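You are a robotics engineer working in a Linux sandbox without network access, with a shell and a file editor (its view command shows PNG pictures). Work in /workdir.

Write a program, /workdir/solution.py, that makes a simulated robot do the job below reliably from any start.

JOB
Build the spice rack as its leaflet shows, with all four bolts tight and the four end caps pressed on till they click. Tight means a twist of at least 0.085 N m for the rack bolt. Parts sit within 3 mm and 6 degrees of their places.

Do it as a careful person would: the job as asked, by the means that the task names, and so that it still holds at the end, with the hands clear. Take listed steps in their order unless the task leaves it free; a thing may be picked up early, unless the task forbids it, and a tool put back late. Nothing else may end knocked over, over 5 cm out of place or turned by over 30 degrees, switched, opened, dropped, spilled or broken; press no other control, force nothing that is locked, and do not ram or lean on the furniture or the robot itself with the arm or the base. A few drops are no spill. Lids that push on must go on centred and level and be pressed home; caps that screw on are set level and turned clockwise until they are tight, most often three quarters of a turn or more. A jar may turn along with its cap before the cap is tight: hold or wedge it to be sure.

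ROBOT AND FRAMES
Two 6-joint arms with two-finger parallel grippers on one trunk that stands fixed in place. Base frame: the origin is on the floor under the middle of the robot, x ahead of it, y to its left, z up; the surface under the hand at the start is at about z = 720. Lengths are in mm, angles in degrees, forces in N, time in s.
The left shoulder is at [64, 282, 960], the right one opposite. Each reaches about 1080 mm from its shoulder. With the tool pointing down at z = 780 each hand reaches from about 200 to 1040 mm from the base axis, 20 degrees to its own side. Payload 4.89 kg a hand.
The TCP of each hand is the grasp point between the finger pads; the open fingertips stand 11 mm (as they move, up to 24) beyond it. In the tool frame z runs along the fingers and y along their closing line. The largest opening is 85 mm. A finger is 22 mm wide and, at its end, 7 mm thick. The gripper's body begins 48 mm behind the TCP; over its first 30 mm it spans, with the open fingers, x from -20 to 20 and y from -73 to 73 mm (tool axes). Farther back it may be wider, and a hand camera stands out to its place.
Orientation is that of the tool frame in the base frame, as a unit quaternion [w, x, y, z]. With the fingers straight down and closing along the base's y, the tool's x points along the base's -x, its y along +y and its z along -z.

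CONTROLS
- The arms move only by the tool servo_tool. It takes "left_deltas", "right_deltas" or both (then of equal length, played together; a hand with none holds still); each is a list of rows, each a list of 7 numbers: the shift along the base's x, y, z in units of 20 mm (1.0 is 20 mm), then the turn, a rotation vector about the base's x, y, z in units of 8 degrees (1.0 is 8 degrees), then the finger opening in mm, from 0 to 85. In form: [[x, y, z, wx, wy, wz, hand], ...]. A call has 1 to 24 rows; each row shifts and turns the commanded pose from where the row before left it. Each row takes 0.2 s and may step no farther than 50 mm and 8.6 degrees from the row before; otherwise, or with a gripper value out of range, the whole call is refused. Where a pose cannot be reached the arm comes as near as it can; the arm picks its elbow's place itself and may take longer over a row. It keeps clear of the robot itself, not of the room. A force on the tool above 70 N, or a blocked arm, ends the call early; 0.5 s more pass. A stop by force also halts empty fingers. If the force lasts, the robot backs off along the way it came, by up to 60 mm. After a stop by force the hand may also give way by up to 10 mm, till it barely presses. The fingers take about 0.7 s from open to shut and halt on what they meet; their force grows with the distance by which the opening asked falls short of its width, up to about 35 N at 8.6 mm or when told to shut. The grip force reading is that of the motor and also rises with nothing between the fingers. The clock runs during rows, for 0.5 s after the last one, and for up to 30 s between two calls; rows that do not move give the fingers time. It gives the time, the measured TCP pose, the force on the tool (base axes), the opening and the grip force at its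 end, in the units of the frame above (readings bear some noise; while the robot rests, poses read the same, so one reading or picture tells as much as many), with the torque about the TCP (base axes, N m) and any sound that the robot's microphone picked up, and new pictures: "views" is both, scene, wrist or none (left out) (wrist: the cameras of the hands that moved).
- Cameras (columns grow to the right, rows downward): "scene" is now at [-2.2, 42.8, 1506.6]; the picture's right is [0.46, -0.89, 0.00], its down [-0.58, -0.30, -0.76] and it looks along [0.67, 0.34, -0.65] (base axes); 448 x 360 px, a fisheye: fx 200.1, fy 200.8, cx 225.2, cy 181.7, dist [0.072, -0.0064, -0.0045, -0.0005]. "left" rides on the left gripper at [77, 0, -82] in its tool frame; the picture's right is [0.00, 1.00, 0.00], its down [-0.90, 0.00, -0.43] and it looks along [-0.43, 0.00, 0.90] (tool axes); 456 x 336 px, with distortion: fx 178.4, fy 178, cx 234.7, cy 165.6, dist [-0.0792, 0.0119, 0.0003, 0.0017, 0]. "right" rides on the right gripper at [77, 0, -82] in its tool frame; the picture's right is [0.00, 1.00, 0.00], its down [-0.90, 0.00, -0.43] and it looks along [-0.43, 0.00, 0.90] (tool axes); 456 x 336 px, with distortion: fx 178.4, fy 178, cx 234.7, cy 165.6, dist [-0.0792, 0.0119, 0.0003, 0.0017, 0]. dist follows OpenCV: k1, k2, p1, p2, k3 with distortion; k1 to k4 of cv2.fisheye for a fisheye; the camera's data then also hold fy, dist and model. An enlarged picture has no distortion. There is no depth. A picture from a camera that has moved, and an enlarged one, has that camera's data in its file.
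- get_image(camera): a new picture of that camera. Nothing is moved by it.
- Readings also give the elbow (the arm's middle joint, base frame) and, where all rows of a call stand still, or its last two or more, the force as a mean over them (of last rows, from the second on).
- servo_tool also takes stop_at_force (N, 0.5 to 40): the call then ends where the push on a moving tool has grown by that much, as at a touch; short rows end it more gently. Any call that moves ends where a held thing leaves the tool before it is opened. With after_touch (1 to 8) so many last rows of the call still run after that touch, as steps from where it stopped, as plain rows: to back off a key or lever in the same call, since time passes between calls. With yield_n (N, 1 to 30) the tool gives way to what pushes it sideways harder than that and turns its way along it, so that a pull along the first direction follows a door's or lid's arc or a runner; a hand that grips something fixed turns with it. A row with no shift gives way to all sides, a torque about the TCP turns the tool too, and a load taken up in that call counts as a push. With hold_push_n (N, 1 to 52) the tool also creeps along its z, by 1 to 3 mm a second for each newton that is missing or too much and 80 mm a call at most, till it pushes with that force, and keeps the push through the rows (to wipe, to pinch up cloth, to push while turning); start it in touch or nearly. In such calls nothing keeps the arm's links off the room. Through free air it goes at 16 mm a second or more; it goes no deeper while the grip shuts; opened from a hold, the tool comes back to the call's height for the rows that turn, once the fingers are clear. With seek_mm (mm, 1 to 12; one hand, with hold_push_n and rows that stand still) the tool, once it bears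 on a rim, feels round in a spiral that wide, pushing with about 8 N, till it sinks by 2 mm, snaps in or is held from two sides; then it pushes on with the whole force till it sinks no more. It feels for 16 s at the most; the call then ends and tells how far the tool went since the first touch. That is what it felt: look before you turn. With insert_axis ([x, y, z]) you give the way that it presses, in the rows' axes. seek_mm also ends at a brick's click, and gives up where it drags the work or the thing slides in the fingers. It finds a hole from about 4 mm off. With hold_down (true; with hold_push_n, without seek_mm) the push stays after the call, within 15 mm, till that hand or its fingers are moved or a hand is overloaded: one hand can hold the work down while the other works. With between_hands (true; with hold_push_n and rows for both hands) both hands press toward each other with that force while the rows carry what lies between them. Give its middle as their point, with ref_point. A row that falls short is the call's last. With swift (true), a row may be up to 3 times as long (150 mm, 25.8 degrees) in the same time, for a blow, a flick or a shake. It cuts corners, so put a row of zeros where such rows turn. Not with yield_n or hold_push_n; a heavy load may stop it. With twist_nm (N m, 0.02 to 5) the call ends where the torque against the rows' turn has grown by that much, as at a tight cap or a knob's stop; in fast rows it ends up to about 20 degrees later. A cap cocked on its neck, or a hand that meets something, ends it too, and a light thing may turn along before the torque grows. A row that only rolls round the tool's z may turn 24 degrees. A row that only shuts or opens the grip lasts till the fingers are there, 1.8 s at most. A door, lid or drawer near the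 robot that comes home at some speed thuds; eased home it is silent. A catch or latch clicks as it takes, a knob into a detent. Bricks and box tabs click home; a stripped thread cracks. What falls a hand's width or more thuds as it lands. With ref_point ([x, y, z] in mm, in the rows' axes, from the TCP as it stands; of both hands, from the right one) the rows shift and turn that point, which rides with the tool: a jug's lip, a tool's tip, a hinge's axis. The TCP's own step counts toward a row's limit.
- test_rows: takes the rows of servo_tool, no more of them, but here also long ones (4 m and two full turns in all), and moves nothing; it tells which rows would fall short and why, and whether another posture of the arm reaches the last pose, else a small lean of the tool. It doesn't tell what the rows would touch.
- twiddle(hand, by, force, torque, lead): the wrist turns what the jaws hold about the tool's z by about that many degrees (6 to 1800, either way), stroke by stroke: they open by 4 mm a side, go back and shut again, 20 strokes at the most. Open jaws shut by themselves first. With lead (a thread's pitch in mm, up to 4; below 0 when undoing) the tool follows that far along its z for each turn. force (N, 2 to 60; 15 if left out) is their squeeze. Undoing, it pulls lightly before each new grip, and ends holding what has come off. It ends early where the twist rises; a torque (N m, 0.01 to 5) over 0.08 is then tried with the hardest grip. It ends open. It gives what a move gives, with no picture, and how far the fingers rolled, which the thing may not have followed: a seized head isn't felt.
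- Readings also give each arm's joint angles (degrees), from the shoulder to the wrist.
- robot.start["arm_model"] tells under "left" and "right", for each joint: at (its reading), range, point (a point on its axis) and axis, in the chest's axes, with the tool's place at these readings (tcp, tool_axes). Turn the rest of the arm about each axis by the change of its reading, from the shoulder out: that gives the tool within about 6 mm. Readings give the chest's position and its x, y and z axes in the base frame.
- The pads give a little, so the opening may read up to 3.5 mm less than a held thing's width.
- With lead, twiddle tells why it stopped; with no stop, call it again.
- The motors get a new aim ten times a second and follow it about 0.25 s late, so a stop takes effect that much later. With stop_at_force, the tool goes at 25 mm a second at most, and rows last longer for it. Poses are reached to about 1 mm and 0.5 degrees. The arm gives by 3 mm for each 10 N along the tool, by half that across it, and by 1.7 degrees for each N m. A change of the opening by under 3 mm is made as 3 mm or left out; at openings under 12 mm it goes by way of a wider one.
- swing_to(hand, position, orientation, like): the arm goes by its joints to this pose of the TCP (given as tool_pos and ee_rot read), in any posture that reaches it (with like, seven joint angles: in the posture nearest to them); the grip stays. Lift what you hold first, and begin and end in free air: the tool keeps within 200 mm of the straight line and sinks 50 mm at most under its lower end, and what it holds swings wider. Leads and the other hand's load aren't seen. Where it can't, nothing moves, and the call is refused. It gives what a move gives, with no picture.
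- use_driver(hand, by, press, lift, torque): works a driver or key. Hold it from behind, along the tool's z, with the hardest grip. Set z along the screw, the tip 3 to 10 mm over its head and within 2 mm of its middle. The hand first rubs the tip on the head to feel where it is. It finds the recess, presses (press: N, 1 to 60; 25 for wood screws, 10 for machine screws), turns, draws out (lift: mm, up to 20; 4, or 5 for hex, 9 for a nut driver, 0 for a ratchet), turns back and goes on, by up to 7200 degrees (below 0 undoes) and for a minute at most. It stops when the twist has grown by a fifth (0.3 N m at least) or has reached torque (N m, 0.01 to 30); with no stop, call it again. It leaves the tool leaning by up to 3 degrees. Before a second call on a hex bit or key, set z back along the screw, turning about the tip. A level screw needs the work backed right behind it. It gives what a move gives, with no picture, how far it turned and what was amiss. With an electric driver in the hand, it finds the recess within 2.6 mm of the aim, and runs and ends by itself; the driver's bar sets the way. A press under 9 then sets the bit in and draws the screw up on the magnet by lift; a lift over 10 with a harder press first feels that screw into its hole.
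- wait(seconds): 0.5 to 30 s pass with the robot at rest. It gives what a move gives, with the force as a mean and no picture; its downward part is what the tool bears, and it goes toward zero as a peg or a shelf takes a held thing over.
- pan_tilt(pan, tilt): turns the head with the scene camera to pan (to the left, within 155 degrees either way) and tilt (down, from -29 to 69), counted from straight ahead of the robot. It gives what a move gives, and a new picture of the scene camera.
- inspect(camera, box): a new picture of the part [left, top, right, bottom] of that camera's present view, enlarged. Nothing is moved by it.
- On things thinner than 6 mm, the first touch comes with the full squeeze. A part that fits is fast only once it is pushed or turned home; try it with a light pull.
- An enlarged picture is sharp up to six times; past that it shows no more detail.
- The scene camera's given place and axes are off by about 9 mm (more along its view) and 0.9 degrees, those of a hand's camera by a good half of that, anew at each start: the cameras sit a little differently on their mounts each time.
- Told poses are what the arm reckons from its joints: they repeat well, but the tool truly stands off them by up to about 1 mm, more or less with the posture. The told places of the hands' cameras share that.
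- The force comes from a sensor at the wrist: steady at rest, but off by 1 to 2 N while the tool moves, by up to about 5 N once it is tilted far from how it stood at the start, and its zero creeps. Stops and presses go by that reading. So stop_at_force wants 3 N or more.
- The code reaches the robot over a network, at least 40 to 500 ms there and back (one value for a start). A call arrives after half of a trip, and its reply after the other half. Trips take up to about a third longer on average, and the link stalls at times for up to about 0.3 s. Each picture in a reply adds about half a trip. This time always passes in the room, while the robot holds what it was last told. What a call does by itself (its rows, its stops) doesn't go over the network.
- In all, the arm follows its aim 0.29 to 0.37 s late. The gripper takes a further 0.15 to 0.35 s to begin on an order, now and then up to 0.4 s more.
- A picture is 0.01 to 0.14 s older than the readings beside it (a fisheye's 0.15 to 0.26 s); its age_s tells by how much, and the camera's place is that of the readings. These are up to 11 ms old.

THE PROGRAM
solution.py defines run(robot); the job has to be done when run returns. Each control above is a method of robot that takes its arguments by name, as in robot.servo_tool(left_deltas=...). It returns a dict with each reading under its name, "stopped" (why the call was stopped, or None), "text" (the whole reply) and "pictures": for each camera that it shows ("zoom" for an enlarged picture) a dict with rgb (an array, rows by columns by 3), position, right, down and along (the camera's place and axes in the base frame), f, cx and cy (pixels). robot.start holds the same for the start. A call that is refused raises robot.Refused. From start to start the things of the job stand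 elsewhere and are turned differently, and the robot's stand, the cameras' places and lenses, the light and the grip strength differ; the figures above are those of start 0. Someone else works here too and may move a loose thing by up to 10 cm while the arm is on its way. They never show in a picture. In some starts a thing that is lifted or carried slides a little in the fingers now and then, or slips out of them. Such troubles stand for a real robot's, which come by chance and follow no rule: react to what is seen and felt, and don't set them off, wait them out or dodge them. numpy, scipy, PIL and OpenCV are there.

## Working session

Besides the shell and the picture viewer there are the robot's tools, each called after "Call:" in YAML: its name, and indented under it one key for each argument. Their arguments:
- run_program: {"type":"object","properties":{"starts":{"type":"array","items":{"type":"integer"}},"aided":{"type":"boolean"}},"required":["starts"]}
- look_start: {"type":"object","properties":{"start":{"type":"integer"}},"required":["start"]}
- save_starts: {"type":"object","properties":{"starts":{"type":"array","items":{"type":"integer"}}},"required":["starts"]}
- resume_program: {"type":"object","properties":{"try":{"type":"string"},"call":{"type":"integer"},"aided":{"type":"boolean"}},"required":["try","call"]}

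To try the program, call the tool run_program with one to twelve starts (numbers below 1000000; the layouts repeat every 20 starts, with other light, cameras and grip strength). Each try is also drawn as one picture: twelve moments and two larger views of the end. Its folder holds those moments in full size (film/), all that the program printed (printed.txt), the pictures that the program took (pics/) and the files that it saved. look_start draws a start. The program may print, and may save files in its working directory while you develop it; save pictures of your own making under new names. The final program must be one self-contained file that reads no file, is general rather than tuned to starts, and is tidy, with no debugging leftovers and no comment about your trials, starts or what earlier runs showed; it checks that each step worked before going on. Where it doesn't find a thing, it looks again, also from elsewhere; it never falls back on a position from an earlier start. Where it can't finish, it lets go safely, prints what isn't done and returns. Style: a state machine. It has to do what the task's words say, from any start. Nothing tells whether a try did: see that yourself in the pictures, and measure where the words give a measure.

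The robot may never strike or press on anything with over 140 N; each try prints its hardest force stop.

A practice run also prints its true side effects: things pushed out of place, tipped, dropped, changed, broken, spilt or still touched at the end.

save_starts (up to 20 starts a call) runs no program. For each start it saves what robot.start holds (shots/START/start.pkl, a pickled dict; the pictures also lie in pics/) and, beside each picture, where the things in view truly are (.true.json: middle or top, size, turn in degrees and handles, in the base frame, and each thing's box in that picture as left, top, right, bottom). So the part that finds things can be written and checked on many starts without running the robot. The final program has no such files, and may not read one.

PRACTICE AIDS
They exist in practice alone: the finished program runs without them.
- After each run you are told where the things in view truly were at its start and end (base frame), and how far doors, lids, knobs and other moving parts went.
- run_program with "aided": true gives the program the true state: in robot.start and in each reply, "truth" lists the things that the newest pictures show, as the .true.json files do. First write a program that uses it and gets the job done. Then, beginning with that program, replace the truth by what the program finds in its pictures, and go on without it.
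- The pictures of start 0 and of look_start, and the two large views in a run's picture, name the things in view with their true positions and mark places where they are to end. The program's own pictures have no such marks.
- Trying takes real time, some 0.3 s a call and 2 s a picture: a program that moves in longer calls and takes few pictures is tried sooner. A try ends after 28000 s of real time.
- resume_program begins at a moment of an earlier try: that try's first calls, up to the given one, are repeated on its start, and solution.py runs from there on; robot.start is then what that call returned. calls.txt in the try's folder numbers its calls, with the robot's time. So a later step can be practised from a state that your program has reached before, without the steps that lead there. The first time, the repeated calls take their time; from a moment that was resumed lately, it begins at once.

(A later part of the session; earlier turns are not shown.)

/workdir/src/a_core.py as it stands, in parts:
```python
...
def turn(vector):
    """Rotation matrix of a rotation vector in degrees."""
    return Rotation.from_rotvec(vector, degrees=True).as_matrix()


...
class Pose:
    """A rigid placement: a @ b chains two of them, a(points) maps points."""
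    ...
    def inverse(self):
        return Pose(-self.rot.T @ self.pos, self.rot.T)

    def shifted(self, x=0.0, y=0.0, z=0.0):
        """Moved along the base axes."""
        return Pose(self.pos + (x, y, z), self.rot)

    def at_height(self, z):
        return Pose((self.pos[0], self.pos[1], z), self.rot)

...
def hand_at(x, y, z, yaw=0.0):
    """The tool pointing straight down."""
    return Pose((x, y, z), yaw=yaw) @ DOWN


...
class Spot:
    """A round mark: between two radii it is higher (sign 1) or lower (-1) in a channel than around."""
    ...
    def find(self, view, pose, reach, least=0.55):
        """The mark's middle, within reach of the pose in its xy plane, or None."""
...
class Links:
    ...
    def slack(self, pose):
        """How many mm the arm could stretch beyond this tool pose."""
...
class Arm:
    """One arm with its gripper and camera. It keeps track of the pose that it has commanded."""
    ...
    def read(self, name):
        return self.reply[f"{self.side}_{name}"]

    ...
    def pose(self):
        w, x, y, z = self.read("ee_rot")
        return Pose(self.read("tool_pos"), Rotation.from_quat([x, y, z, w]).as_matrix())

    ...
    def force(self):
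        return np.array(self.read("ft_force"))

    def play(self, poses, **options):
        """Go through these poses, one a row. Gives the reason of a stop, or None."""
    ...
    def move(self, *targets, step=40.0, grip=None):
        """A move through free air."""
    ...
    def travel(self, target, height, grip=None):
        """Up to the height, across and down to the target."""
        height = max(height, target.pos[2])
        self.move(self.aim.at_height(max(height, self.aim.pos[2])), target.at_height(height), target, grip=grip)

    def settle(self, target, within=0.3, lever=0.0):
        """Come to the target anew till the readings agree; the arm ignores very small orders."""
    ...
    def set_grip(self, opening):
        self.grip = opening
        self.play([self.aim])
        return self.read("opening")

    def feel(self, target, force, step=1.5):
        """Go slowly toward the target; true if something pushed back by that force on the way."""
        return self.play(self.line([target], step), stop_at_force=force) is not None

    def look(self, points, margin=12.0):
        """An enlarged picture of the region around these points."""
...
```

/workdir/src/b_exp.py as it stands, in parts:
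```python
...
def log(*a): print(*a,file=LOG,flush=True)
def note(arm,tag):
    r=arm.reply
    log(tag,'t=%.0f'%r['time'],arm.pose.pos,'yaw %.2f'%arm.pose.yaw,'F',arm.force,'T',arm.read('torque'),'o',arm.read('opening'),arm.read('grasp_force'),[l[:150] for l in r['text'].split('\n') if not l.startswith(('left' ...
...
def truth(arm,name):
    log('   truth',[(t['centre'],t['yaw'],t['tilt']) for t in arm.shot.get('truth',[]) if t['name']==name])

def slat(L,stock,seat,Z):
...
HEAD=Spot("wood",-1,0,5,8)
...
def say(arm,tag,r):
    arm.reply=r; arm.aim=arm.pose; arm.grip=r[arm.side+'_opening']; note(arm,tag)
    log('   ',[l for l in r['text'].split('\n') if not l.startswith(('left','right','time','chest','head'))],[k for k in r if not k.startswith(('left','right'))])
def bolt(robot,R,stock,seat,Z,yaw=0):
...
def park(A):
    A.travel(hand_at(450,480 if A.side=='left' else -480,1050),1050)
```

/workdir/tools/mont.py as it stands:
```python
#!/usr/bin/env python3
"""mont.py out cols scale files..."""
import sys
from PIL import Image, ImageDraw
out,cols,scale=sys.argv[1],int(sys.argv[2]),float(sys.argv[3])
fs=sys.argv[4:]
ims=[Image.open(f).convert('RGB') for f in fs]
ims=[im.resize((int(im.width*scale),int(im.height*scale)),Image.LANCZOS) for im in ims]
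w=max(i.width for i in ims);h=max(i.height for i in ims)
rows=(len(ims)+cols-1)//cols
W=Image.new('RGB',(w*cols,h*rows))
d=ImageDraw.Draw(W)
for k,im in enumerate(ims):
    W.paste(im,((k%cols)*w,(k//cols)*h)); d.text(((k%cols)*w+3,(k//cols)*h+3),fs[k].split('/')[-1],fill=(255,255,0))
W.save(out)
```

Call:
resume_program:
  try: "015_start0"
  call: 191
  aided: true

```text
start 0: the program crashed; ended at 804 s after 38 calls; force stops 0; side effects: none; picture: runs/016_start0/film.png
truly, at the start (base frame, mm): bamboo slat middle [545.0, 375.0, 748.0], turned -90.0 degrees; bamboo slat middle [581.0, 375.0, 748.0], turned -90.0 degrees; bamboo slat middle [617.0, 375.0, 748.0], turned -90.0 degrees; bamboo slat middle [653.0, 375.0, 748.0], turned -90.0 degrees; bamboo slat middle [689.0, 375.0, 748.0], turned -90.0 degrees; side frame middle [782.0, 430.0, 815.0], turned -90.0 degrees; guard rod middle [690.0, -120.0, 754.0], turned 0.0 degrees; side frame middle [782.0, 340.0, 815.0], turned -90.0 degrees; guard rod middle [690.0, -160.0, 754.0], turned 0.0 degrees; upper shelf middle [570.0, 80.0, 755.0], turned -90.0 degrees; end cap middle [555.0, -222.0, 748.0], turned -90.0 degrees; end cap middle [603.0, -222.0, 748.0], turned -90.0 degrees; end cap middle [651.0, -222.0, 748.0], turned -90.0 degrees; end cap middle [699.0, -222.0, 748.0], turned -90.0 degrees; red hex key middle [780.0, -255.0, 787.0], turned 0.0 degrees; spice rack base middle [710.0, 80.0, 750.0], turned -90.0 degrees
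truly, at the end (base frame, mm): bamboo slat middle [744.0, 80.0, 755.0], turned -90.0 degrees; bamboo slat middle [710.0, 80.0, 755.0], turned -90.0 degrees; bamboo slat middle [676.0, 80.0, 755.0], turned -90.0 degrees; bamboo slat middle [653.0, 375.0, 748.0], turned -90.0 degrees; bamboo slat middle [689.0, 375.0, 748.0], turned -90.0 degrees; side frame middle [710.0, 215.0, 823.0], turned -90.0 degrees; guard rod middle [690.0, -120.0, 754.0], turned 0.0 degrees; side frame middle [710.0, -55.0, 823.0], turned -90.0 degrees; guard rod middle [690.0, -160.0, 754.0], turned 0.0 degrees; upper shelf middle [711.0, 80.0, 871.0], turned -90.0 degrees; rack bolt middle [692.0, -55.0, 865.0], turned -125.0 degrees; end cap middle [555.0, -222.0, 748.0], turned -90.0 degrees; rack bolt middle [728.0, -55.0, 865.0], turned -122.0 degrees; end cap middle [603.0, -222.0, 748.0], turned -90.0 degrees; end cap middle [651.0, -222.0, 748.0], turned -90.0 degrees; end cap middle [699.0, -222.0, 748.0], turned -90.0 degrees
Traceback (most recent call last):
  File "solution.py", line 502, in run
    bolt(robot,L,base@Pose((-90,-365,22)),base@Pose((18,135,139)),Z)
    ~~~~^^^^^^^^^^^^^^^^^^^^^^^^^^^^^^^^^^^^^^^^^^^^^^^^^^^^^^^^^^^^
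  File "solution.py", line 476, in bolt
    held=bolt_pick(R,stock,Z)
  File "solution.py", line 461, in bolt_pick
    R.travel(stock@hand_at(77,0,70,0),Z,grip=22)
    ~~~~~~~~^^^^^^^^^^^^^^^^^^^^^^^^^^^^^^^^^^^^
  File "solution.py", line 306, in travel
    self.move(self.aim.at_height(max(height, self.aim.pos[2])), target.at_height(height), target, grip=grip)
    ~~~~~~~~~^^^^^^^^^^^^^^^^^^^^^^^^^^^^^^^^^^^^^^^^^^^^^^^^^^^^^^^^^^^^^^^^^^^^^^^^^^^^^^^^^^^^^^^^^^^^^^^
  File "solution.py", line 301, in move
    raise Trouble(f"the {self.side} arm does not reach {np.round(targets[-1].pos)}")
<run_path>.Trouble: the left arm does not reach [ 698. -284.  827.]
```

```bash
cd /workdir && cut -c1-260 runs/016_start0/log.txt | grep -v "'stopped', 'text'"; tail -3 runs/016_start0/calls.txt; tail -5 runs/016_start0/printed.txt; python3 tools/mont.py /tmp/m.png 4 0.8 runs/016_start0/pics/*_zoom.png
```

```text
tw t=558 [691.8 -54.7 894.2] yaw 19.33 F [ 0.   0.5 -0.1] T [-0.11, 0.01, 0.03] o 14.8 0.0 ['fingers rolled: 6.0', 'strokes: 2', 'stopped: the twist at the wrist rose to the torque asked for']
[([692.0, -55.0, 865.0], -123.0), ([585.0, -285.0, 749.0], -90.0), ([620.0, -285.0, 749.0], -90.0)]
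   truth [([692.0, -55.0, 865.0], -123.0, 0), ([585.0, -285.0, 749.0], -90.0, 0), ([620.0, -285.0, 749.0], -90.0, 0)]
tw t=567 [691.9 -54.5 894. ] yaw -70.30 F [ 0.   0.3 -0.2] T [-0.08, -0.01, -0.01] o 15.6 0.1 ['fingers rolled: 90.0', 'strokes: 2']
[([692.0, -55.0, 865.0], -124.0), ([585.0, -285.0, 749.0], -90.0), ([620.0, -285.0, 749.0], -90.0)]
   truth [([692.0, -55.0, 865.0], -124.0, 0), ([585.0, -285.0, 749.0], -90.0, 0), ([620.0, -285.0, 749.0], -90.0, 0)]
tw t=583 [692.2 -54.6 894.3] yaw -100.80 F [ 0.   0.6 -0.1] T [-0.12, 0.0, 0.02] o 16.1 0.1 ['fingers rolled: 90.0', 'strokes: 2']
[([692.0, -55.0, 865.0], -126.0), ([585.0, -285.0, 749.0], -90.0), ([620.0, -285.0, 749.0], -90.0)]
   truth [([692.0, -55.0, 865.0], -126.0, 0), ([585.0, -285.0, 749.0], -90.0, 0), ([620.0, -285.0, 749.0], -90.0, 0)]
  head [-0.68 -0.12  0.  ]
at bolt t=605 [ 584.9 -285.6  775.9] yaw 0.34 F [0.  0.6 0.4] T [-0.13, -0.03, 0.03] o 22.1 0.1 []
gripped t=607 [ 584.9 -285.7  776. ] yaw 0.34 F [-0.6  0.4  0.7] T [-0.14, -0.09, 0.01] o 9.6 34.0 []
lifted t=608 [ 584.5 -285.6  795.4] yaw 0.34 F [ 0.   0.8 -0.7] T [-0.14, -0.03, -0.01] o 9.6 35.1 []
over t=624 [728.4 -55.  908.1] yaw 0.34 F [-0.3  0.6 -0.5] T [-0.13, -0.06, 0.0] o 9.2 34.9 []
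want [728.18 -55.33 893.  ]
touch t=627 [727.9 -55.4 898.7] yaw 0.34 F [0.  2.8 0.1] T [-0.18, -0.08, 0.01] o 8.4 34.6 ["stopped in row 12 (right hand): the force on the tool changed by as much as was asked; the commanded pose now lies on the row's line, as far along as "]
tw t=690 [728.5 -54.5 897.2] yaw -129.84 F [-0.1  0.8 -0.5] T [-0.16, -0.02, 0.0] o 14.8 0.0 ['fingers rolled: 1030.0', 'strokes: 7']
tw t=752 [728.  -55.  894.1] yaw -130.31 F [ 0.2  0.4 -0.2] T [-0.13, 0.03, 0.0] o 14.8 0.1 ['fingers rolled: 900.0', 'strokes: 6']
tw t=787 [728.3 -54.6 893.8] yaw 27.76 F [-0.4  0.7 -0.6] T [-0.15, -0.06, 0.01] o 14.8 0.1 ['fingers rolled: 253.0', 'strokes: 4', 'stopped: the twist at the wrist rose to the torque asked for']
227 796.4 s servo_tool
228 802.6 s servo_tool
229 804.2 s servo_tool
    self.move(self.aim.at_height(max(height, self.aim.pos[2])), target.at_height(height), target, grip=grip)
    ~~~~~~~~~^^^^^^^^^^^^^^^^^^^^^^^^^^^^^^^^^^^^^^^^^^^^^^^^^^^^^^^^^^^^^^^^^^^^^^^^^^^^^^^^^^^^^^^^^^^^^^^
  File "solution.py", line 301, in move
    raise Trouble(f"the {self.side} arm does not reach {np.round(targets[-1].pos)}")
<run_path>.Trouble: the left arm does not reach [ 698. -284.  827.]
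```

```bash
cd /workdir && python3 - <<'EOF'
s=open('src/b_exp.py').read()
s=s.replace("R.travel(stock@hand_at(77,0,70,0),Z,grip=22)","R.travel(stock@(hand_at(77,0,70,0) if R.side=='right' else hand_at(0,0,60,0)),Z,grip=22)")
s+='''
def rod(R,stock,seat,Z):
    R.travel(stock@hand_at(-45,0,100,0),Z,grip=18)
    R.look(stock([(-122,0,0),(-145,0,0)]),10)
    R.move(stock@hand_at(100,0,100,0)); R.look(stock([(122,0,0),(145,0,0)]),10)
    g=hand_at(-30,0,24-5,0)
    R.move(stock@Pose((0,0,14))@g); R.settle(stock@Pose((0,0,14))@g,.3)
    R.feel(stock@g,5,3); note(R,'at rod')
    R.set_grip(0); note(R,'gripped')
    held=R.pose.inverse()@stock
    R.move(R.aim.shifted(z=25),step=7); note(R,'lifted')
    tool=seat@held.inverse()
    R.travel(tool.shifted(z=45),Z)
    R.look((R.pose@held)([(-122,0,0),(-100,0,0)]),10)
    R.look((R.pose@held)([(122,0,0),(0,0,0)]),10)
    R.move(tool.shifted(z=22)); R.settle(tool.shifted(z=22),.3,130); note(R,'over'); log('want',tool.pos)
    R.look((R.pose@held)([(-122,0,0),(-100,0,0)]),10)
    R.feel(tool.shifted(z=-3),5); note(R,'down')
    R.set_grip(14); note(R,'open')
    R.move(R.aim.shifted(z=40),step=10)
    R.look(seat([(-122,0,0),(-100,0,0)]),20); truth(R,'guard rod')
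CAP=Spot("teal",1,0,10,16)
def cap(R,stock,seat,Z):
    R.travel(stock@hand_at(77,0,70,0),Z,grip=32)
    v=R.look(stock([(0,0,0)]),22)
    q=CAP.find(v,stock,6); log('  cap',q-stock.pos)
    p=Pose(q,stock.rot); g=hand_at(0,0,24-7,0)
    R.move(p@Pose((0,0,14))@g); R.settle(p@Pose((0,0,14))@g,.3)
    R.feel(p@g,5,3); note(R,'at cap')
    R.set_grip(0); note(R,'gripped')
    held=R.pose.inverse()@p
    R.move(R.aim.shifted(z=20),step=7); note(R,'lifted')
    R.look((R.pose@held)([(0,0,0),(0,0,-19)]),14)
    tool=seat@held.inverse()
    R.travel(tool.shifted(z=45),Z)
    R.move(tool.shifted(z=14)); R.settle(tool.shifted(z=14),.25); note(R,'over'); log('want',tool.pos)
    R.look(seat([(0,0,0),(0,0,14)]),16)
    R.feel(tool,5,1); note(R,'touch')
    R.look(seat([(0,0,0),(0,0,14)]),16)
    R.set_grip(30); R.move(R.aim.shifted(z=25),step=10)
    R.look(seat([(0,0,0),(0,0,14)]),16); truth(R,'end cap')
    R.set_grip(0)
    R.move(seat@hand_at(0,0,24+12,0))
    R.feel(seat@hand_at(0,0,24-2,0),5,1); note(R,'on cap')
    for k in range(14):
        R.play([R.aim.shifted(z=-1.5)]*2); note(R,'press')
        if R.force[2]>48: break
    R.move(seat@hand_at(0,0,24+25,0),grip=40)
    R.look(seat([(0,0,0),(0,0,-14)]),16); truth(R,'end cap')
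'''
open('src/b_exp.py','w').write(s)
EOF
cat > /tmp/body.py <<'EOF'
def run(robot):
    L,R=Arm(robot,'left'),Arm(robot,'right')
    L.mount=np.array([-5.6,-2.05,-6.6,-.19,-.6,.28]); base=Pose((709.94,80.9,735.2),yaw=.1); Z=970
    R.mount=np.array([-1.17,-.85,-4.33,.08,-.3,.11])
    bolt(robot,L,base@Pose((-90,-365,22)),base@Pose((18,135,139)),Z)
    bolt(robot,L,base@Pose((-55,-365,22)),base@Pose((-18,135,139)),Z)
    slat(L,base@Pose((-57,295,20)),base@Pose((17,0,152)),Z)
    slat(L,base@Pose((-21,295,20)),base@Pose((-17,0,152)),Z)
    park(L)
    rod(R,base@Pose((-20,-200,19)),base@Pose((50,0,156),yaw=90),Z)
    rod(R,base@Pose((-20,-240,19)),base@Pose((-50,0,156),yaw=90),Z)
    cap(R,base@Pose((-155,-302,23)),base@Pose((50,-135,178)),Z)
    cap(R,base@Pose((-107,-302,23)),base@Pose((-50,-135,178)),Z)
    park(R)
EOF
cat src/a_core.py src/b_exp.py /tmp/body.py > solution.py
```

```text
(no output)
```

Call:
resume_program:
  try: "016_start0"
  call: 227
  aided: true

```text
start 0: the program crashed; ended at 804 s after 2 calls; force stops 0; side effects: none; picture: runs/017_start0/film.png
truly, at the start (base frame, mm): bamboo slat middle [545.0, 375.0, 748.0], turned -90.0 degrees; bamboo slat middle [581.0, 375.0, 748.0], turned -90.0 degrees; bamboo slat middle [617.0, 375.0, 748.0], turned -90.0 degrees; bamboo slat middle [653.0, 375.0, 748.0], turned -90.0 degrees; bamboo slat middle [689.0, 375.0, 748.0], turned -90.0 degrees; side frame middle [782.0, 430.0, 815.0], turned -90.0 degrees; guard rod middle [690.0, -120.0, 754.0], turned 0.0 degrees; side frame middle [782.0, 340.0, 815.0], turned -90.0 degrees; guard rod middle [690.0, -160.0, 754.0], turned 0.0 degrees; upper shelf middle [570.0, 80.0, 755.0], turned -90.0 degrees; end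 cap middle [555.0, -222.0, 748.0], turned -90.0 degrees; end cap middle [603.0, -222.0, 748.0], turned -90.0 degrees; end cap middle [651.0, -222.0, 748.0], turned -90.0 degrees; end cap middle [699.0, -222.0, 748.0], turned -90.0 degrees; red hex key middle [780.0, -255.0, 787.0], turned 0.0 degrees; spice rack base middle [710.0, 80.0, 750.0], turned -90.0 degrees
truly, at the end (base frame, mm): bamboo slat middle [744.0, 80.0, 755.0], turned -90.0 degrees; bamboo slat middle [710.0, 80.0, 755.0], turned -90.0 degrees; bamboo slat middle [676.0, 80.0, 755.0], turned -90.0 degrees; bamboo slat middle [653.0, 375.0, 748.0], turned -90.0 degrees; bamboo slat middle [689.0, 375.0, 748.0], turned -90.0 degrees; side frame middle [710.0, 215.0, 823.0], turned -90.0 degrees; guard rod middle [690.0, -120.0, 754.0], turned 0.0 degrees; side frame middle [710.0, -55.0, 823.0], turned -90.0 degrees; guard rod middle [690.0, -160.0, 754.0], turned 0.0 degrees; upper shelf middle [711.0, 80.0, 871.0], turned -90.0 degrees; rack bolt middle [692.0, -55.0, 865.0], turned -125.0 degrees; end cap middle [555.0, -222.0, 748.0], turned -90.0 degrees; rack bolt middle [728.0, -55.0, 865.0], turned -122.0 degrees; end cap middle [603.0, -222.0, 748.0], turned -90.0 degrees; end cap middle [651.0, -222.0, 748.0], turned -90.0 degrees; end cap middle [699.0, -222.0, 748.0], turned -90.0 degrees
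Traceback (most recent call last):
  File "solution.py", line 541, in run
    bolt(robot,L,base@Pose((-90,-365,22)),base@Pose((18,135,139)),Z)
    ~~~~^^^^^^^^^^^^^^^^^^^^^^^^^^^^^^^^^^^^^^^^^^^^^^^^^^^^^^^^^^^^
  File "solution.py", line 476, in bolt
    held=bolt_pick(R,stock,Z)
  File "solution.py", line 461, in bolt_pick
    R.travel(stock@(hand_at(77,0,70,0) if R.side=='right' else hand_at(0,0,60,0)),Z,grip=22)
    ~~~~~~~~^^^^^^^^^^^^^^^^^^^^^^^^^^^^^^^^^^^^^^^^^^^^^^^^^^^^^^^^^^^^^^^^^^^^^^^^^^^^^^^^
  File "solution.py", line 306, in travel
    self.move(self.aim.at_height(max(height, self.aim.pos[2])), target.at_height(height), target, grip=grip)
    ~~~~~~~~~^^^^^^^^^^^^^^^^^^^^^^^^^^^^^^^^^^^^^^^^^^^^^^^^^^^^^^^^^^^^^^^^^^^^^^^^^^^^^^^^^^^^^^^^^^^^^^^
  File "solution.py", line 301, in move
    raise Trouble(f"the {self.side} arm does not reach {np.round(targets[-1].pos)}")
<run_path>.Trouble: the left arm does not reach [ 621. -284.  817.]
```

```bash
cd /workdir && cut -c1-230 runs/017_start0/log.txt | grep -v "'stopped', 'text'"; tail -3 runs/017_start0/calls.txt; python3 tools/mont.py /tmp/m.png 6 0.55 runs/017_start0/pics/*_zoom.png
```

```text
227 796.4 s servo_tool
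228 802.6 s servo_tool
229 804.0 s servo_toolTraceback (most recent call last):
  File "/workdir/tools/mont.py", line 7, in <module>
    ims=[Image.open(f).convert('RGB') for f in fs]
         ~~~~~~~~~~^^^
    fp = builtins.open(filename, "rb")
FileNotFoundError: [Errno 2] No such file or directory: 'runs/017_start0/pics/*_zoom.png'
```

```bash
cd /workdir && cat >> src/b_exp.py <<'EOF'
def tips_at(x,y,z,yaw=0,lean=0,reach=24):
    return Pose((x,y,z),yaw=yaw)@Pose(rot=turn([0,-lean,0]))@hand_at(0,0,reach)
def bolt_lean(robot,R,L,stock,seat,Z,yaw,lean):
    R.travel(stock@hand_at(77,0,70,0),Z,grip=22)
    v=R.look(stock([(0,0,0)]),14)
    q=HEAD.find(v,stock,6); log('  head',q-stock.pos)
    p=Pose(q,stock.rot); g=tips_at(4,0,-5.3+7*math.sin(math.radians(lean))+4*math.sin(math.radians(lean)),0,lean)
    R.move(p@Pose((0,0,12))@g); R.settle(p@Pose((0,0,12))@g,.3)
    R.feel(p@g,5,3); note(R,'at bolt')
    R.set_grip(0); note(R,'gripped')
    held=R.pose.inverse()@p
    R.move(R.aim.shifted(z=20),step=7); note(R,'lifted')
    R.look((R.pose@held)([(0,0,0),(0,0,-17)]),10)
    tool=seat@Pose(yaw=yaw)@held.inverse()
    log('slack',R.links.slack(tool.shifted(z=50)),R.links.slack(tool))
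    R.travel(tool.shifted(z=50),0)if 0 else R.move(R.aim.at_height(tool.pos[2]+50),tool.shifted(z=50))
    R.move(tool.shifted(z=15)); R.settle(tool.shifted(z=15),.25); note(R,'over'); log('want',tool.pos)
    R.look((R.pose@held)([(0,0,0),(0,0,-17)]),10)
    R.feel(tool,4,1); note(R,'touch')
    R.set_grip(15); R.move(R.aim.shifted(z=45),step=10); truth(R,'rack bolt')
    R.look(seat([(0,0,0)]),14); truth(R,'rack bolt')
    park(R)
    L.travel(seat@hand_at(77,0,80,0),Z,grip=18)
    L.look(seat([(0,0,5)]),14)
    g=seat@hand_at(0,0,5.5+24-5,0)
    L.move(g.shifted(z=50),g.shifted(z=12)); L.settle(g.shifted(z=12),.3); L.feel(g,4,2); note(L,'at bolt')
    for k in range(4):
        r=robot.twiddle(hand=L.side,by=1800,lead=1.0,torque=0.14)
        say(L,'tw',r)
        if r['stopped']: break
    L.move(L.aim.shifted(z=60),step=15)
    L.look(seat([(0,0,0)]),14); truth(L,'rack bolt')
    park(L)
EOF
cat > /tmp/body.py <<'EOF'
def run(robot):
    L,R=Arm(robot,'left'),Arm(robot,'right')
    L.mount=np.array([-5.6,-2.05,-6.6,-.19,-.6,.28]); base=Pose((709.94,80.9,735.2),yaw=.1); Z=970
    R.mount=np.array([-1.17,-.85,-4.33,.08,-.3,.11])
    bolt_lean(robot,R,L,base@Pose((-90,-365,22)),base@Pose((18,135,139)),Z,45,14)
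    bolt_lean(robot,R,L,base@Pose((-55,-365,22)),base@Pose((-18,135,139)),Z,90,12)
    slat(L,base@Pose((-57,295,20)),base@Pose((17,0,152)),Z)
    slat(L,base@Pose((-21,295,20)),base@Pose((-17,0,152)),Z)
    park(L)
    rod(R,base@Pose((-20,-200,19)),base@Pose((50,0,156),yaw=90),Z)
    rod(R,base@Pose((-20,-240,19)),base@Pose((-50,0,156),yaw=90),Z)
    cap(R,base@Pose((-155,-302,23)),base@Pose((50,-135,178)),Z)
    cap(R,base@Pose((-107,-302,23)),base@Pose((-50,-135,178)),Z)
    park(R)
EOF
cat src/a_core.py src/b_exp.py /tmp/body.py > solution.py; ls runs | tail -2
```

```text
016_start0
017_start0
```

Call:
resume_program:
  try: "016_start0"
  call: 227
  aided: true

```text
start 0: the program crashed; ended at 1445 s after 176 calls; force stops 0; side effects: sr cap0 is still touched; picture: runs/018_start0/film.png
truly, at the start (base frame, mm): bamboo slat middle [545.0, 375.0, 748.0], turned -90.0 degrees; bamboo slat middle [581.0, 375.0, 748.0], turned -90.0 degrees; bamboo slat middle [617.0, 375.0, 748.0], turned -90.0 degrees; bamboo slat middle [653.0, 375.0, 748.0], turned -90.0 degrees; bamboo slat middle [689.0, 375.0, 748.0], turned -90.0 degrees; side frame middle [782.0, 430.0, 815.0], turned -90.0 degrees; guard rod middle [690.0, -120.0, 754.0], turned 0.0 degrees; side frame middle [782.0, 340.0, 815.0], turned -90.0 degrees; guard rod middle [690.0, -160.0, 754.0], turned 0.0 degrees; upper shelf middle [570.0, 80.0, 755.0], turned -90.0 degrees; end cap middle [555.0, -222.0, 748.0], turned -90.0 degrees; end cap middle [603.0, -222.0, 748.0], turned -90.0 degrees; end cap middle [651.0, -222.0, 748.0], turned -90.0 degrees; end cap middle [699.0, -222.0, 748.0], turned -90.0 degrees; red hex key middle [780.0, -255.0, 787.0], turned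 0.0 degrees; spice rack base middle [710.0, 80.0, 750.0], turned -90.0 degrees
truly, at the end (base frame, mm): bamboo slat middle [744.0, 91.0, 759.0], turned -90.0 degrees; bamboo slat middle [710.0, 91.0, 759.0], turned -90.0 degrees; bamboo slat middle [676.0, 91.0, 759.0], turned -90.0 degrees; bamboo slat middle [728.0, 88.0, 884.0], turned -90.0 degrees; bamboo slat middle [694.0, 89.0, 884.0], turned -90.0 degrees; side frame middle [711.0, 225.0, 831.0], turned -90.0 degrees; guard rod middle [760.0, 81.0, 907.0], turned 90.0 degrees; side frame middle [710.0, -45.0, 823.0], turned -90.0 degrees; guard rod middle [660.0, 80.0, 896.0], turned 90.0 degrees; upper shelf middle [711.0, 89.0, 876.0], turned -90.0 degrees; rack bolt middle [692.0, -46.0, 866.0], turned -124.0 degrees; end cap middle [761.0, -55.0, 920.0], turned -90.0 degrees; rack bolt middle [728.0, -46.0, 866.0], turned -121.0 degrees; end cap middle [603.0, -222.0, 748.0], turned -90.0 degrees; end cap middle [651.0, -222.0, 748.0], turned -90.0 degrees; end cap middle [699.0, -222.0, 748.0], turned -90.0 degrees
Traceback (most recent call last):
  File "solution.py", line 581, in run
    cap(R,base@Pose((-155,-302,23)),base@Pose((50,-135,178)),Z)
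    ~~~^^^^^^^^^^^^^^^^^^^^^^^^^^^^^^^^^^^^^^^^^^^^^^^^^^^^^^^^
  File "solution.py", line 523, in cap
    R.move(tool.shifted(z=14)); R.settle(tool.shifted(z=14),.25); note(R,'over'); log('want',tool.pos)
                                ~~~~~~~~^^^^^^^^^^^^^^^^^^^^^^^^
  File "solution.py", line 319, in settle
    self.move(away, aim)
    ~~~~~~~~~^^^^^^^^^^^
  File "solution.py", line 301, in move
    raise Trouble(f"the {self.side} arm does not reach {np.round(targets[-1].pos)}")
<run_path>.Trouble: the right arm does not reach [761. -55. 941.]
```

```bash
cd /workdir && d=$(ls -d runs/* | tail -1); cut -c1-200 $d/log.txt | grep -v "'stopped', 'text'"; tail -3 $d/calls.txt; python3 tools/mont.py /tmp/m.png 6 0.55 $d/pics/*_zoom.png
```

```text
  head [-0.59  0.1   0.  ]
at bolt t=805 [ 618.2 -283.7  778.1] yaw 0.21 F [ 0.1  0.8 -0.3] T [-0.19, 0.02, 0.0] o 21.6 0.1 []
gripped t=807 [ 618.2 -283.8  778. ] yaw 0.21 F [ 0.2  1.  -0.2] T [-0.22, 0.04, 0.0] o 8.4 34.6 []
lifted t=808 [ 618.1 -284.1  797.9] yaw 0.21 F [ 0.5  0.6 -0.7] T [-0.15, 0.04, -0.02] o 8.4 35.2 []
slack 37.800343922156685 48.84072995754491
over t=818 [726.2 214.7 909.2] yaw 44.99 F [-0.2  0.7  0. ] T [-0.16, -0.03, -0.02] o 8.4 34.5 []
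want [726.19 214.92 895.  ]
touch t=823 [726.4 214.6 900.5] yaw 45.11 F [0.4 0.2 1. ] T [-0.08, 0.06, 0.02] o 8.4 34.1 ["stopped in row 14 (right hand): the force on the tool changed by as much as was asked; the commanded pose n
   truth [([692.0, -55.0, 865.0], -125.0, 0), ([728.0, -55.0, 865.0], -122.0, 0), ([728.0, 216.0, 881.0], -45.0, 3), ([655.0, -285.0, 749.0], -90.0, 0)]
   truth [([692.0, -55.0, 865.0], -125.0, 0), ([728.0, -54.0, 865.0], -122.0, 0), ([728.0, 216.0, 872.0], -45.0, 0), ([655.0, -285.0, 749.0], -90.0, 0)]
at bolt t=852 [727.3 216.1 898.1] yaw 0.23 F [-0.4 -0.5  0.5] T [0.08, -0.06, 0.02] o 17.6 0.0 []
tw t=916 [728.2 215.6 897.6] yaw -159.96 F [-0.4 -0.5  0.7] T [0.07, -0.07, 0.01] o 15.6 0.0 ['fingers rolled: 1060.0', 'strokes: 7']
tw t=979 [727.7 215.4 895.6] yaw -159.97 F [-0.1 -0.6  0.5] T [0.09, -0.01, 0.01] o 14.8 0.0 ['fingers rolled: 900.0', 'strokes: 6']
tw t=1014 [727.8 215.  895.3] yaw 19.22 F [-0.5 -0.6  0.6] T [0.09, -0.07, 0.02] o 14.8 0.1 ['fingers rolled: 227.0', 'strokes: 4', 'stopped: the twist at the wrist rose to the torque asked for']
   truth [([692.0, -55.0, 865.0], -125.0, 0), ([728.0, -55.0, 865.0], -121.0, 0), ([728.0, 215.0, 865.0], -71.0, 0), ([655.0, -285.0, 749.0], -90.0, 0)]
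  head [-0.61 -0.14  0.  ]
at bolt t=1038 [ 655.1 -284.3  777.1] yaw 0.11 F [ 0.1 -0.1  0.2] T [-0.06, 0.01, 0.03] o 21.6 0.0 []
gripped t=1040 [ 655.3 -284.3  777.8] yaw 0.11 F [-0.1  0.1  2.1] T [-0.1, -0.05, 0.03] o 8.4 34.9 []
lifted t=1042 [ 654.8 -284.3  797.3] yaw 0.11 F [ 0.2  0.1 -0.8] T [-0.08, -0.01, 0.02] o 8.4 35.0 []
slack 36.247019932888406 48.17107420366062
over t=1053 [691.6 216.3 909.6] yaw 90.00 F [-0.4  0.2  0. ] T [-0.08, -0.08, -0.01] o 8.4 34.3 []
want [691.67 216.2  894.8 ]
touch t=1057 [692.3 216.  900.8] yaw 90.01 F [-0.6 -0.1  1.2] T [-0.06, -0.02, 0.0] o 8.4 34.8 ["stopped in row 14 (right hand): the force on the tool changed by as much as was asked; the commanded po
   truth [([692.0, -55.0, 865.0], -125.0, 0), ([728.0, -55.0, 865.0], -121.0, 0), ([728.0, 215.0, 865.0], -71.0, 0), ([691.0, 216.0, 881.0], 0.0, 3)]
   truth [([692.0, -54.0, 865.0], -125.0, 0), ([728.0, -54.0, 865.0], -122.0, 0), ([728.0, 216.0, 865.0], -71.0, 0), ([692.0, 216.0, 871.0], 0.0, 0)]
at bolt t=1086 [691.4 215.3 898.5] yaw 0.12 F [ 0.  -0.4  1.4] T [0.07, 0.0, 0.04] o 17.6 0.1 []
tw t=1150 [692.8 215.6 896.5] yaw -159.96 F [-0.5 -1.3  0.5] T [0.18, -0.08, 0.05] o 15.6 0.0 ['fingers rolled: 1060.0', 'strokes: 7']
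tw t=1212 [691.5 215.3 894.3] yaw -159.96 F [-0.6 -0.6  1. ] T [0.09, -0.08, 0.02] o 15.6 0.1 ['fingers rolled: 900.0', 'strokes: 6']
tw t=1247 [692.  215.3 894.3] yaw 7.57 F [-0.3 -0.8  0.9] T [0.11, -0.04, 0.02] o 15.6 0.1 ['fingers rolled: 247.0', 'strokes: 4', 'stopped: the twist at the wrist rose to the torque asked for']
   truth [([692.0, -55.0, 865.0], -124.0, 0), ([728.0, -55.0, 865.0], -121.0, 0), ([728.0, 215.0, 865.0], -70.0, 0), ([692.0, 215.0, 865.0], -23.0, 0)]
  located [653.25 376.36 755.2 ] yaw -0.49 score 0.63 n 1 rms 0.00
at slat t=1268 [653.4 377.3 771. ] yaw 89.35 F [ 0.  -0.4  1.2] T [0.03, -0.02, 0.03] o 26.8 0.0 []
gripped t=1269 [653.4 377.1 771.2] yaw 89.35 F [-0.2 -0.5  1.4] T [0.05, -0.04, 0.03] o 18.0 35.1 []
over t=1275 [726.8  81.3 923.8] yaw 89.92 F [-0.1 -0.4  0.5] T [0.04, -0.01, 0.04] o 18.0 35.0 []
   truth [([744.0, 80.0, 755.0], -90.0, 0), ([710.0, 80.0, 755.0], -90.0, 0), ([676.0, 80.0, 755.0], -90.0, 0), ([727.0, 80.0, 901.0], -90.0, 0), ([689.0, 375.0, 748.0], -90.0, 0)]
  in hand [ -0.5  -89.96   0.  ] held [ 0.71  0.21 16.  ] 89.83969043445644
settled t=1287 [727.4  81.  917.2] yaw 90.32 F [-0.6 -0.9  0. ] T [0.11, -0.08, 0.04] o 18.0 34.6 []
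  want [726.94  80.89 903.2 ] yaw 90.51
down t=1290 [727.   81.5 903. ] yaw 90.16 F [-0.5 -0.7  4.7] T [0.09, 0.04, 0.0] o 18.0 34.8 []
open t=1293 [727.   81.4 903. ] yaw 90.16 F [ 0.1 -0.8  1. ] T [0.11, 0.02, 0.03] o 24.8 0.0 []
  located [688.73 376.07 755.2 ] yaw -0.13 score 0.71 n 2 rms 0.59
at slat t=1306 [689.6 377.2 772. ] yaw 89.84 F [-0.6 -0.8  1. ] T [0.11, -0.08, 0.03] o 28.1 0.0 []
gripped t=1308 [689.6 377.2 772.3] yaw 89.84 F [-0.3 -0.8  1. ] T [0.11, -0.05, 0.02] o 18.0 34.9 []
over t=1314 [692.6  82.1 923.8] yaw 89.84 F [-0.2 -0.8  0.6] T [0.12, -0.04, 0.03] o 18.0 34.3 []
   truth [([744.0, 80.0, 755.0], -90.0, 0), ([710.0, 80.0, 755.0], -90.0, 0), ([676.0, 80.0, 755.0], -90.0, 0), ([727.0, 80.0, 880.0], -90.0, 0), ([693.0, 80.0, 900.0], -90.0, 0)]
  in hand [  0.68 -89.79   0.  ] held [ 1.11  0.9  17.1 ] 89.97041302793579
settled t=1325 [693.1  81.3 917.2] yaw 90.16 F [-0.7 -0.3  0.2] T [0.05, -0.11, 0.04] o 18.0 34.8 []
  want [692.94  80.66 903.2 ] yaw 90.22
down t=1329 [692.8  82.2 904.2] yaw 90.16 F [-0.4 -0.2  1.5] T [0.04, -0.11, 0.01] o 18.0 34.6 ["stopped in row 11 (left hand): the force on the tool changed by as much as was asked; the commanded pos
open t=1330 [692.8  82.2 904.1] yaw 90.16 F [-0.3 -0.3  0.5] T [0.05, -0.1, 0.04] o 24.8 0.1 []
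at rod t=1350 [ 660.2 -118.8  772.7] yaw 0.00 F [ 0.  -0.1  0. ] T [-0.03, -0.01, 0.02] o 17.6 0.0 []
gripped t=1351 [ 660.2 -118.9  772.7] yaw 0.00 F [0.1 0.  0. ] T [-0.06, -0.04, 0.01] o 5.5 33.9 []
lifted t=1353 [ 660.2 -119.   795.9] yaw 0.00 F [-0.1 -2.4 -5.6] T [-0.12, 0.08, 0.01] o 5.5 33.4 []
over t=1370 [759.3  50.8 931.5] yaw 89.84 F [ 0.5  0.  -0.9] T [-0.06, 0.05, 0.02] o 5.5 32.4 []
want [759.71  50.9  909.7 ]
down t=1374 [760.3  50.9 923. ] yaw 89.92 F [1.  0.4 1. ] T [-0.29, 0.0, -0.03] o 6.0 33.2 ["stopped in row 10 (right hand): the force on the tool changed by as much as was asked; the commanded pose n
open t=1375 [760.3  50.7 923.1] yaw 89.92 F [ 0.4  0.2 -0.5] T [-0.07, 0.05, 0.02] o 13.9 0.0 []
   truth [([760.0, 81.0, 904.0], 90.0, 10), ([690.0, -160.0, 754.0], 0.0, 9)]
at rod t=1391 [ 659.8 -159.4  773.4] yaw 0.46 F [0. 0. 0.] T [-0.06, -0.01, 0.02] o 18.0 0.0 []
gripped t=1392 [ 659.7 -159.4  773.3] yaw 0.46 F [-0.3 -0.2  0.1] T [-0.04, -0.07, 0.02] o 6.0 33.0 []
lifted t=1394 [ 658.9 -159.1  798.2] yaw 0.46 F [ 0.4  0.1 -1.4] T [-0.05, 0.07, 0.0] o 6.0 33.5 []
over t=1412 [659.9  50.1 931.8] yaw 90.64 F [ 0.  -0.5 -0.7] T [0.0, 0.0, 0.01] o 5.5 33.8 []
want [660.21  50.15 910.3 ]
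down t=1416 [659.7  49.8 915.4] yaw 90.32 F [ 1.2 -0.2  0.7] T [0.07, -0.01, -0.22] o 6.0 33.9 ["stopped in row 15 (right hand): the force on the tool changed by as much as was asked; the commanded po
open t=1418 [659.7  49.8 915.4] yaw 90.64 F [0.3 0.1 0.1] T [-0.09, 0.04, 0.02] o 13.9 0.0 []
   truth [([760.0, 81.0, 904.0], 90.0, 10), ([660.0, 80.0, 896.0], 90.0, 9)]
  cap [-0.71 -0.24  0.  ]
at cap t=1432 [ 554.3 -222.1  775.1] yaw 0.34 F [ 0.1 -0.1  0. ] T [-0.03, 0.01, 0.03] o 31.9 0.1 []
gripped t=1434 [ 554.3 -222.1  775.2] yaw 0.34 F [ 0.2 -0.2  0.2] T [-0.03, 0.02, 0.03] o 18.8 34.7 []
lifted t=1436 [ 553.8 -222.2  795.5] yaw 0.34 F [ 0.3  0.1 -0.5] T [-0.04, 0.02, 0.02] o 18.8 34.6 []
401 1441.7 s servo_tool
402 1443.3 s servo_tool
403 1444.9 s servo_tool
```

View /tmp/m.png

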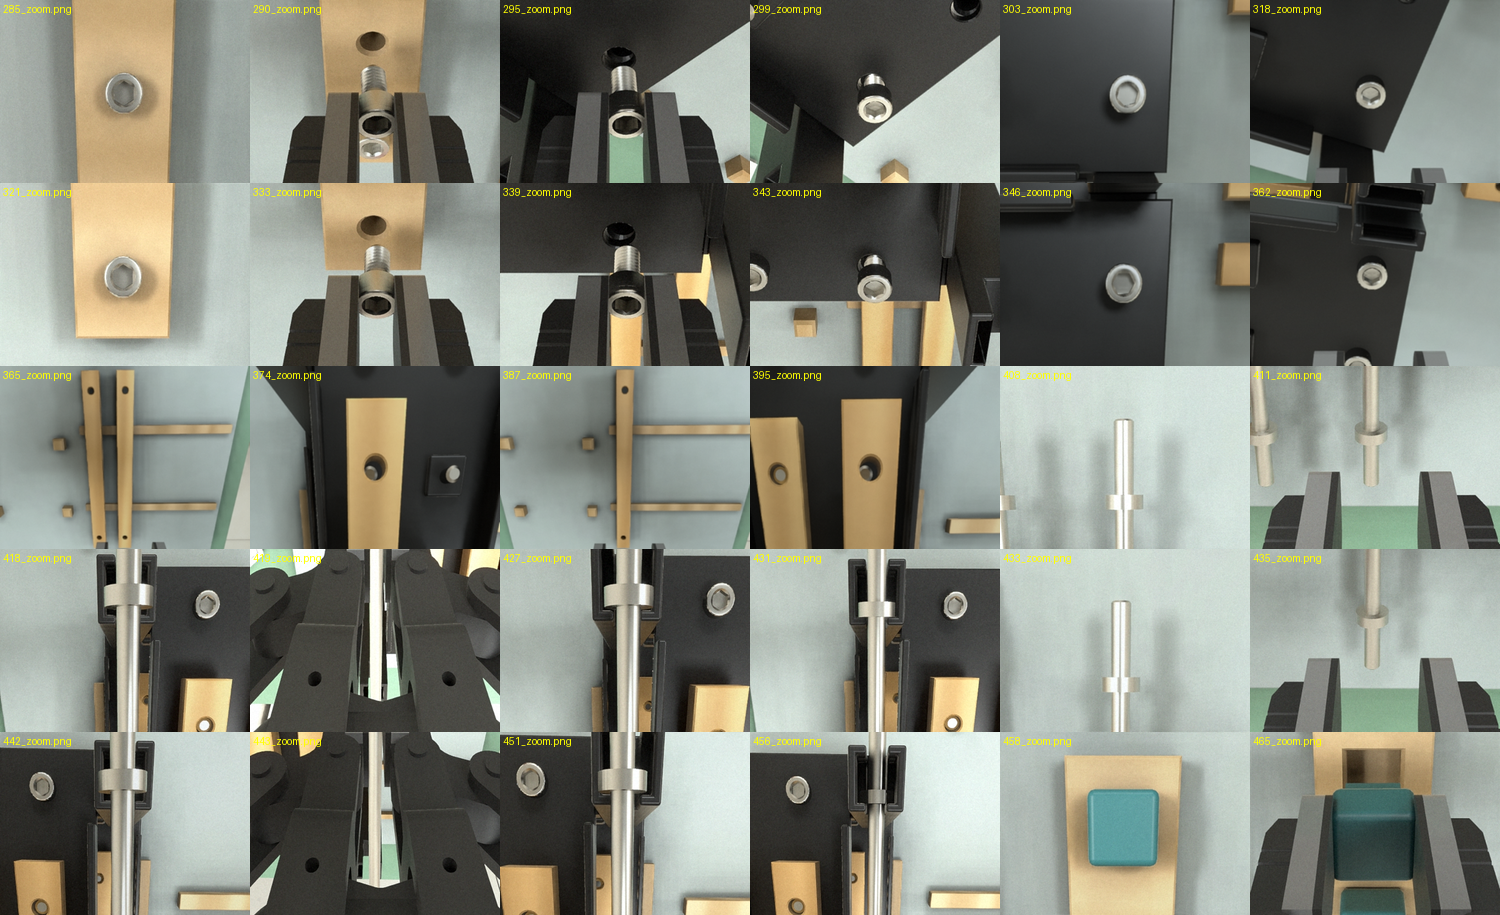

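View /workdir/runs/018_start0/film.png

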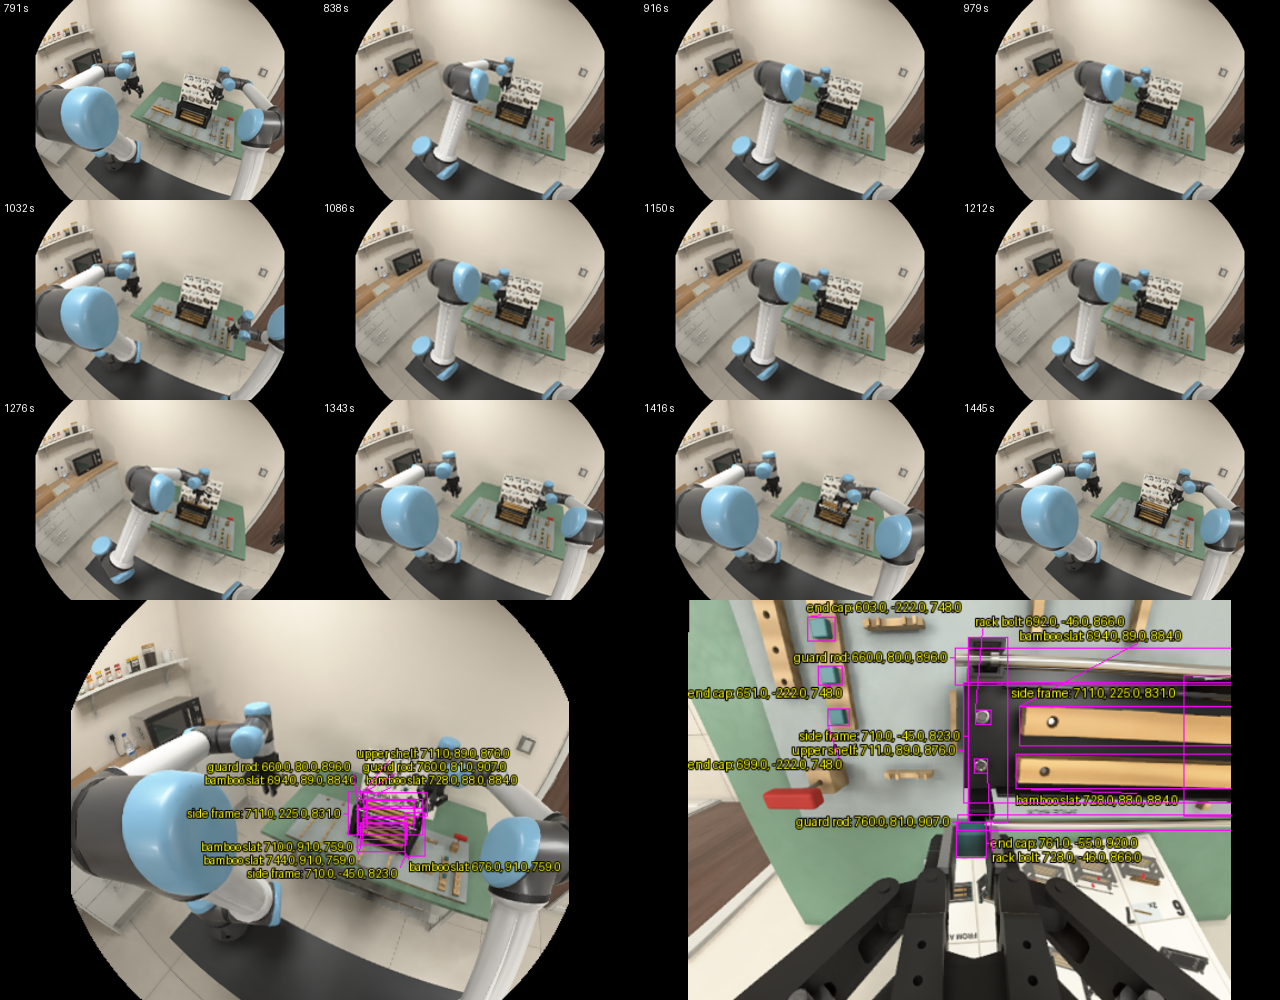

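```bash
cd /workdir && awk '$2>1328 && $2<1345' runs/018_start0/calls.txt; python3 - <<'EOF'
s=open('src/b_exp.py').read()
a=s.index('def rod(');b=s.index('CAP=Spot')
s=s[:a]+'''def rod(R,stock,seat,Z,roll):
    rl=Pose(rot=turn([roll,0,0]))
    R.travel(stock@hand_at(-45,-20,200,0),Z,grip=18)
    R.look(stock([(-122,0,0),(-145,0,0)]),10)
    g=hand_at(-30,0,24-5,0); st=stock@rl
    R.move((st@g).shifted(z=180),(st@g).shifted(z=14)); R.settle((st@g).shifted(z=14),.3)
    R.look(stock([(-122,0,0),(-100,0,0)]),10)
    R.feel(st@g,5,3); note(R,'at rod')
    R.set_grip(0); note(R,'gripped')
    held=R.pose.inverse()@st
    R.move(R.aim.shifted(z=25),step=7); note(R,'lifted')
    tool=seat@held.inverse()
    R.travel(tool.shifted(z=45),Z)
    R.move(tool.shifted(z=22)); R.settle(tool.shifted(z=22),.3,130); note(R,'over'); log('want',tool.pos)
    R.look((R.pose@held)([(-122,0,0),(-100,0,0)]),10)
    R.feel(tool.shifted(z=-3),5); note(R,'down')
    R.set_grip(14); note(R,'open')
    R.move(R.aim.shifted(z=40),step=10)
    R.look(seat([(-122,0,0),(-100,0,0)]),20); truth(R,'guard rod')
'''+s[b:]
open('src/b_exp.py','w').write(s)
EOF
cat > /tmp/body.py <<'EOF'
def run(robot):
    L,R=Arm(robot,'left'),Arm(robot,'right')
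    L.mount=np.array([-5.6,-2.05,-6.6,-.19,-.6,.28]); base=Pose((709.94,80.9,735.2),yaw=.1); Z=970
    R.mount=np.array([-1.17,-.85,-4.33,.08,-.3,.11])
    rod(R,base@Pose((-20,-200,19)),base@Pose((50,0,156),yaw=90),Z,20)
    rod(R,base@Pose((-20,-240,19)),base@Pose((-50,0,156),yaw=90),Z,0)
    cap(R,base@Pose((-155,-302,23)),base@Pose((50,-135,178)),Z)
    cap(R,base@Pose((-107,-302,23)),base@Pose((-50,-135,178)),Z)
    park(R)
EOF
cat src/a_core.py src/b_exp.py /tmp/body.py > solution.py
```

```text
339 1328.6 s servo_tool
340 1330.2 s servo_tool
341 1331.8 s servo_tool
342 1336.4 s servo_tool
343 1340.6 s servo_tool
344 1341.0 s inspect
345 1343.2 s servo_tool
346 1343.5 s inspect
```

Call:
resume_program:
  try: "018_start0"
  call: 342
  aided: true

```text
start 0: the program crashed; ended at 1359 s after 9 calls; force stops 0; side effects: none; picture: runs/019_start0/film.png
truly, at the start (base frame, mm): bamboo slat middle [545.0, 375.0, 748.0], turned -90.0 degrees; bamboo slat middle [581.0, 375.0, 748.0], turned -90.0 degrees; bamboo slat middle [617.0, 375.0, 748.0], turned -90.0 degrees; bamboo slat middle [653.0, 375.0, 748.0], turned -90.0 degrees; bamboo slat middle [689.0, 375.0, 748.0], turned -90.0 degrees; side frame middle [782.0, 430.0, 815.0], turned -90.0 degrees; guard rod middle [690.0, -120.0, 754.0], turned 0.0 degrees; side frame middle [782.0, 340.0, 815.0], turned -90.0 degrees; guard rod middle [690.0, -160.0, 754.0], turned 0.0 degrees; upper shelf middle [570.0, 80.0, 755.0], turned -90.0 degrees; end cap middle [555.0, -222.0, 748.0], turned -90.0 degrees; end cap middle [603.0, -222.0, 748.0], turned -90.0 degrees; end cap middle [651.0, -222.0, 748.0], turned -90.0 degrees; end cap middle [699.0, -222.0, 748.0], turned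 -90.0 degrees; red hex key middle [780.0, -255.0, 787.0], turned 0.0 degrees; spice rack base middle [710.0, 80.0, 750.0], turned -90.0 degrees
truly, at the end (base frame, mm): bamboo slat middle [743.0, 81.0, 755.0], turned -90.0 degrees; bamboo slat middle [709.0, 80.0, 755.0], turned -90.0 degrees; bamboo slat middle [676.0, 80.0, 755.0], turned -90.0 degrees; bamboo slat middle [727.0, 80.0, 891.0], turned -95.0 degrees; bamboo slat middle [689.0, 375.0, 748.0], turned -90.0 degrees; side frame middle [709.0, 215.0, 823.0], turned -90.0 degrees; guard rod middle [691.0, -119.0, 754.0], turned 0.0 degrees; side frame middle [710.0, -54.0, 823.0], turned -90.0 degrees; guard rod middle [690.0, -160.0, 754.0], turned 0.0 degrees; upper shelf middle [710.0, 81.0, 871.0], turned -90.0 degrees; end cap middle [555.0, -222.0, 748.0], turned -90.0 degrees; rack bolt middle [728.0, -54.0, 865.0], turned -120.0 degrees; end cap middle [603.0, -222.0, 748.0], turned -90.0 degrees; end cap middle [651.0, -222.0, 748.0], turned -90.0 degrees; end cap middle [699.0, -222.0, 748.0], turned -90.0 degrees; red hex key middle [780.0, -255.0, 787.0], turned 0.0 degrees
Traceback (most recent call last):
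  File "solution.py", line 573, in run
    rod(R,base@Pose((-20,-200,19)),base@Pose((50,0,156),yaw=90),Z,20)
    ~~~^^^^^^^^^^^^^^^^^^^^^^^^^^^^^^^^^^^^^^^^^^^^^^^^^^^^^^^^^^^^^^
  File "solution.py", line 499, in rod
    R.move(R.aim.shifted(z=25),step=7); note(R,'lifted')
    ~~~~~~^^^^^^^^^^^^^^^^^^^^^^^^^^^^
  File "solution.py", line 298, in move
    raise Trouble(f"a move was cut short: {stop}")
<run_path>.Trouble: a move was cut short: stopped in row 5 (right hand): the held thing left the tool; the commanded pose is now the measured one
```

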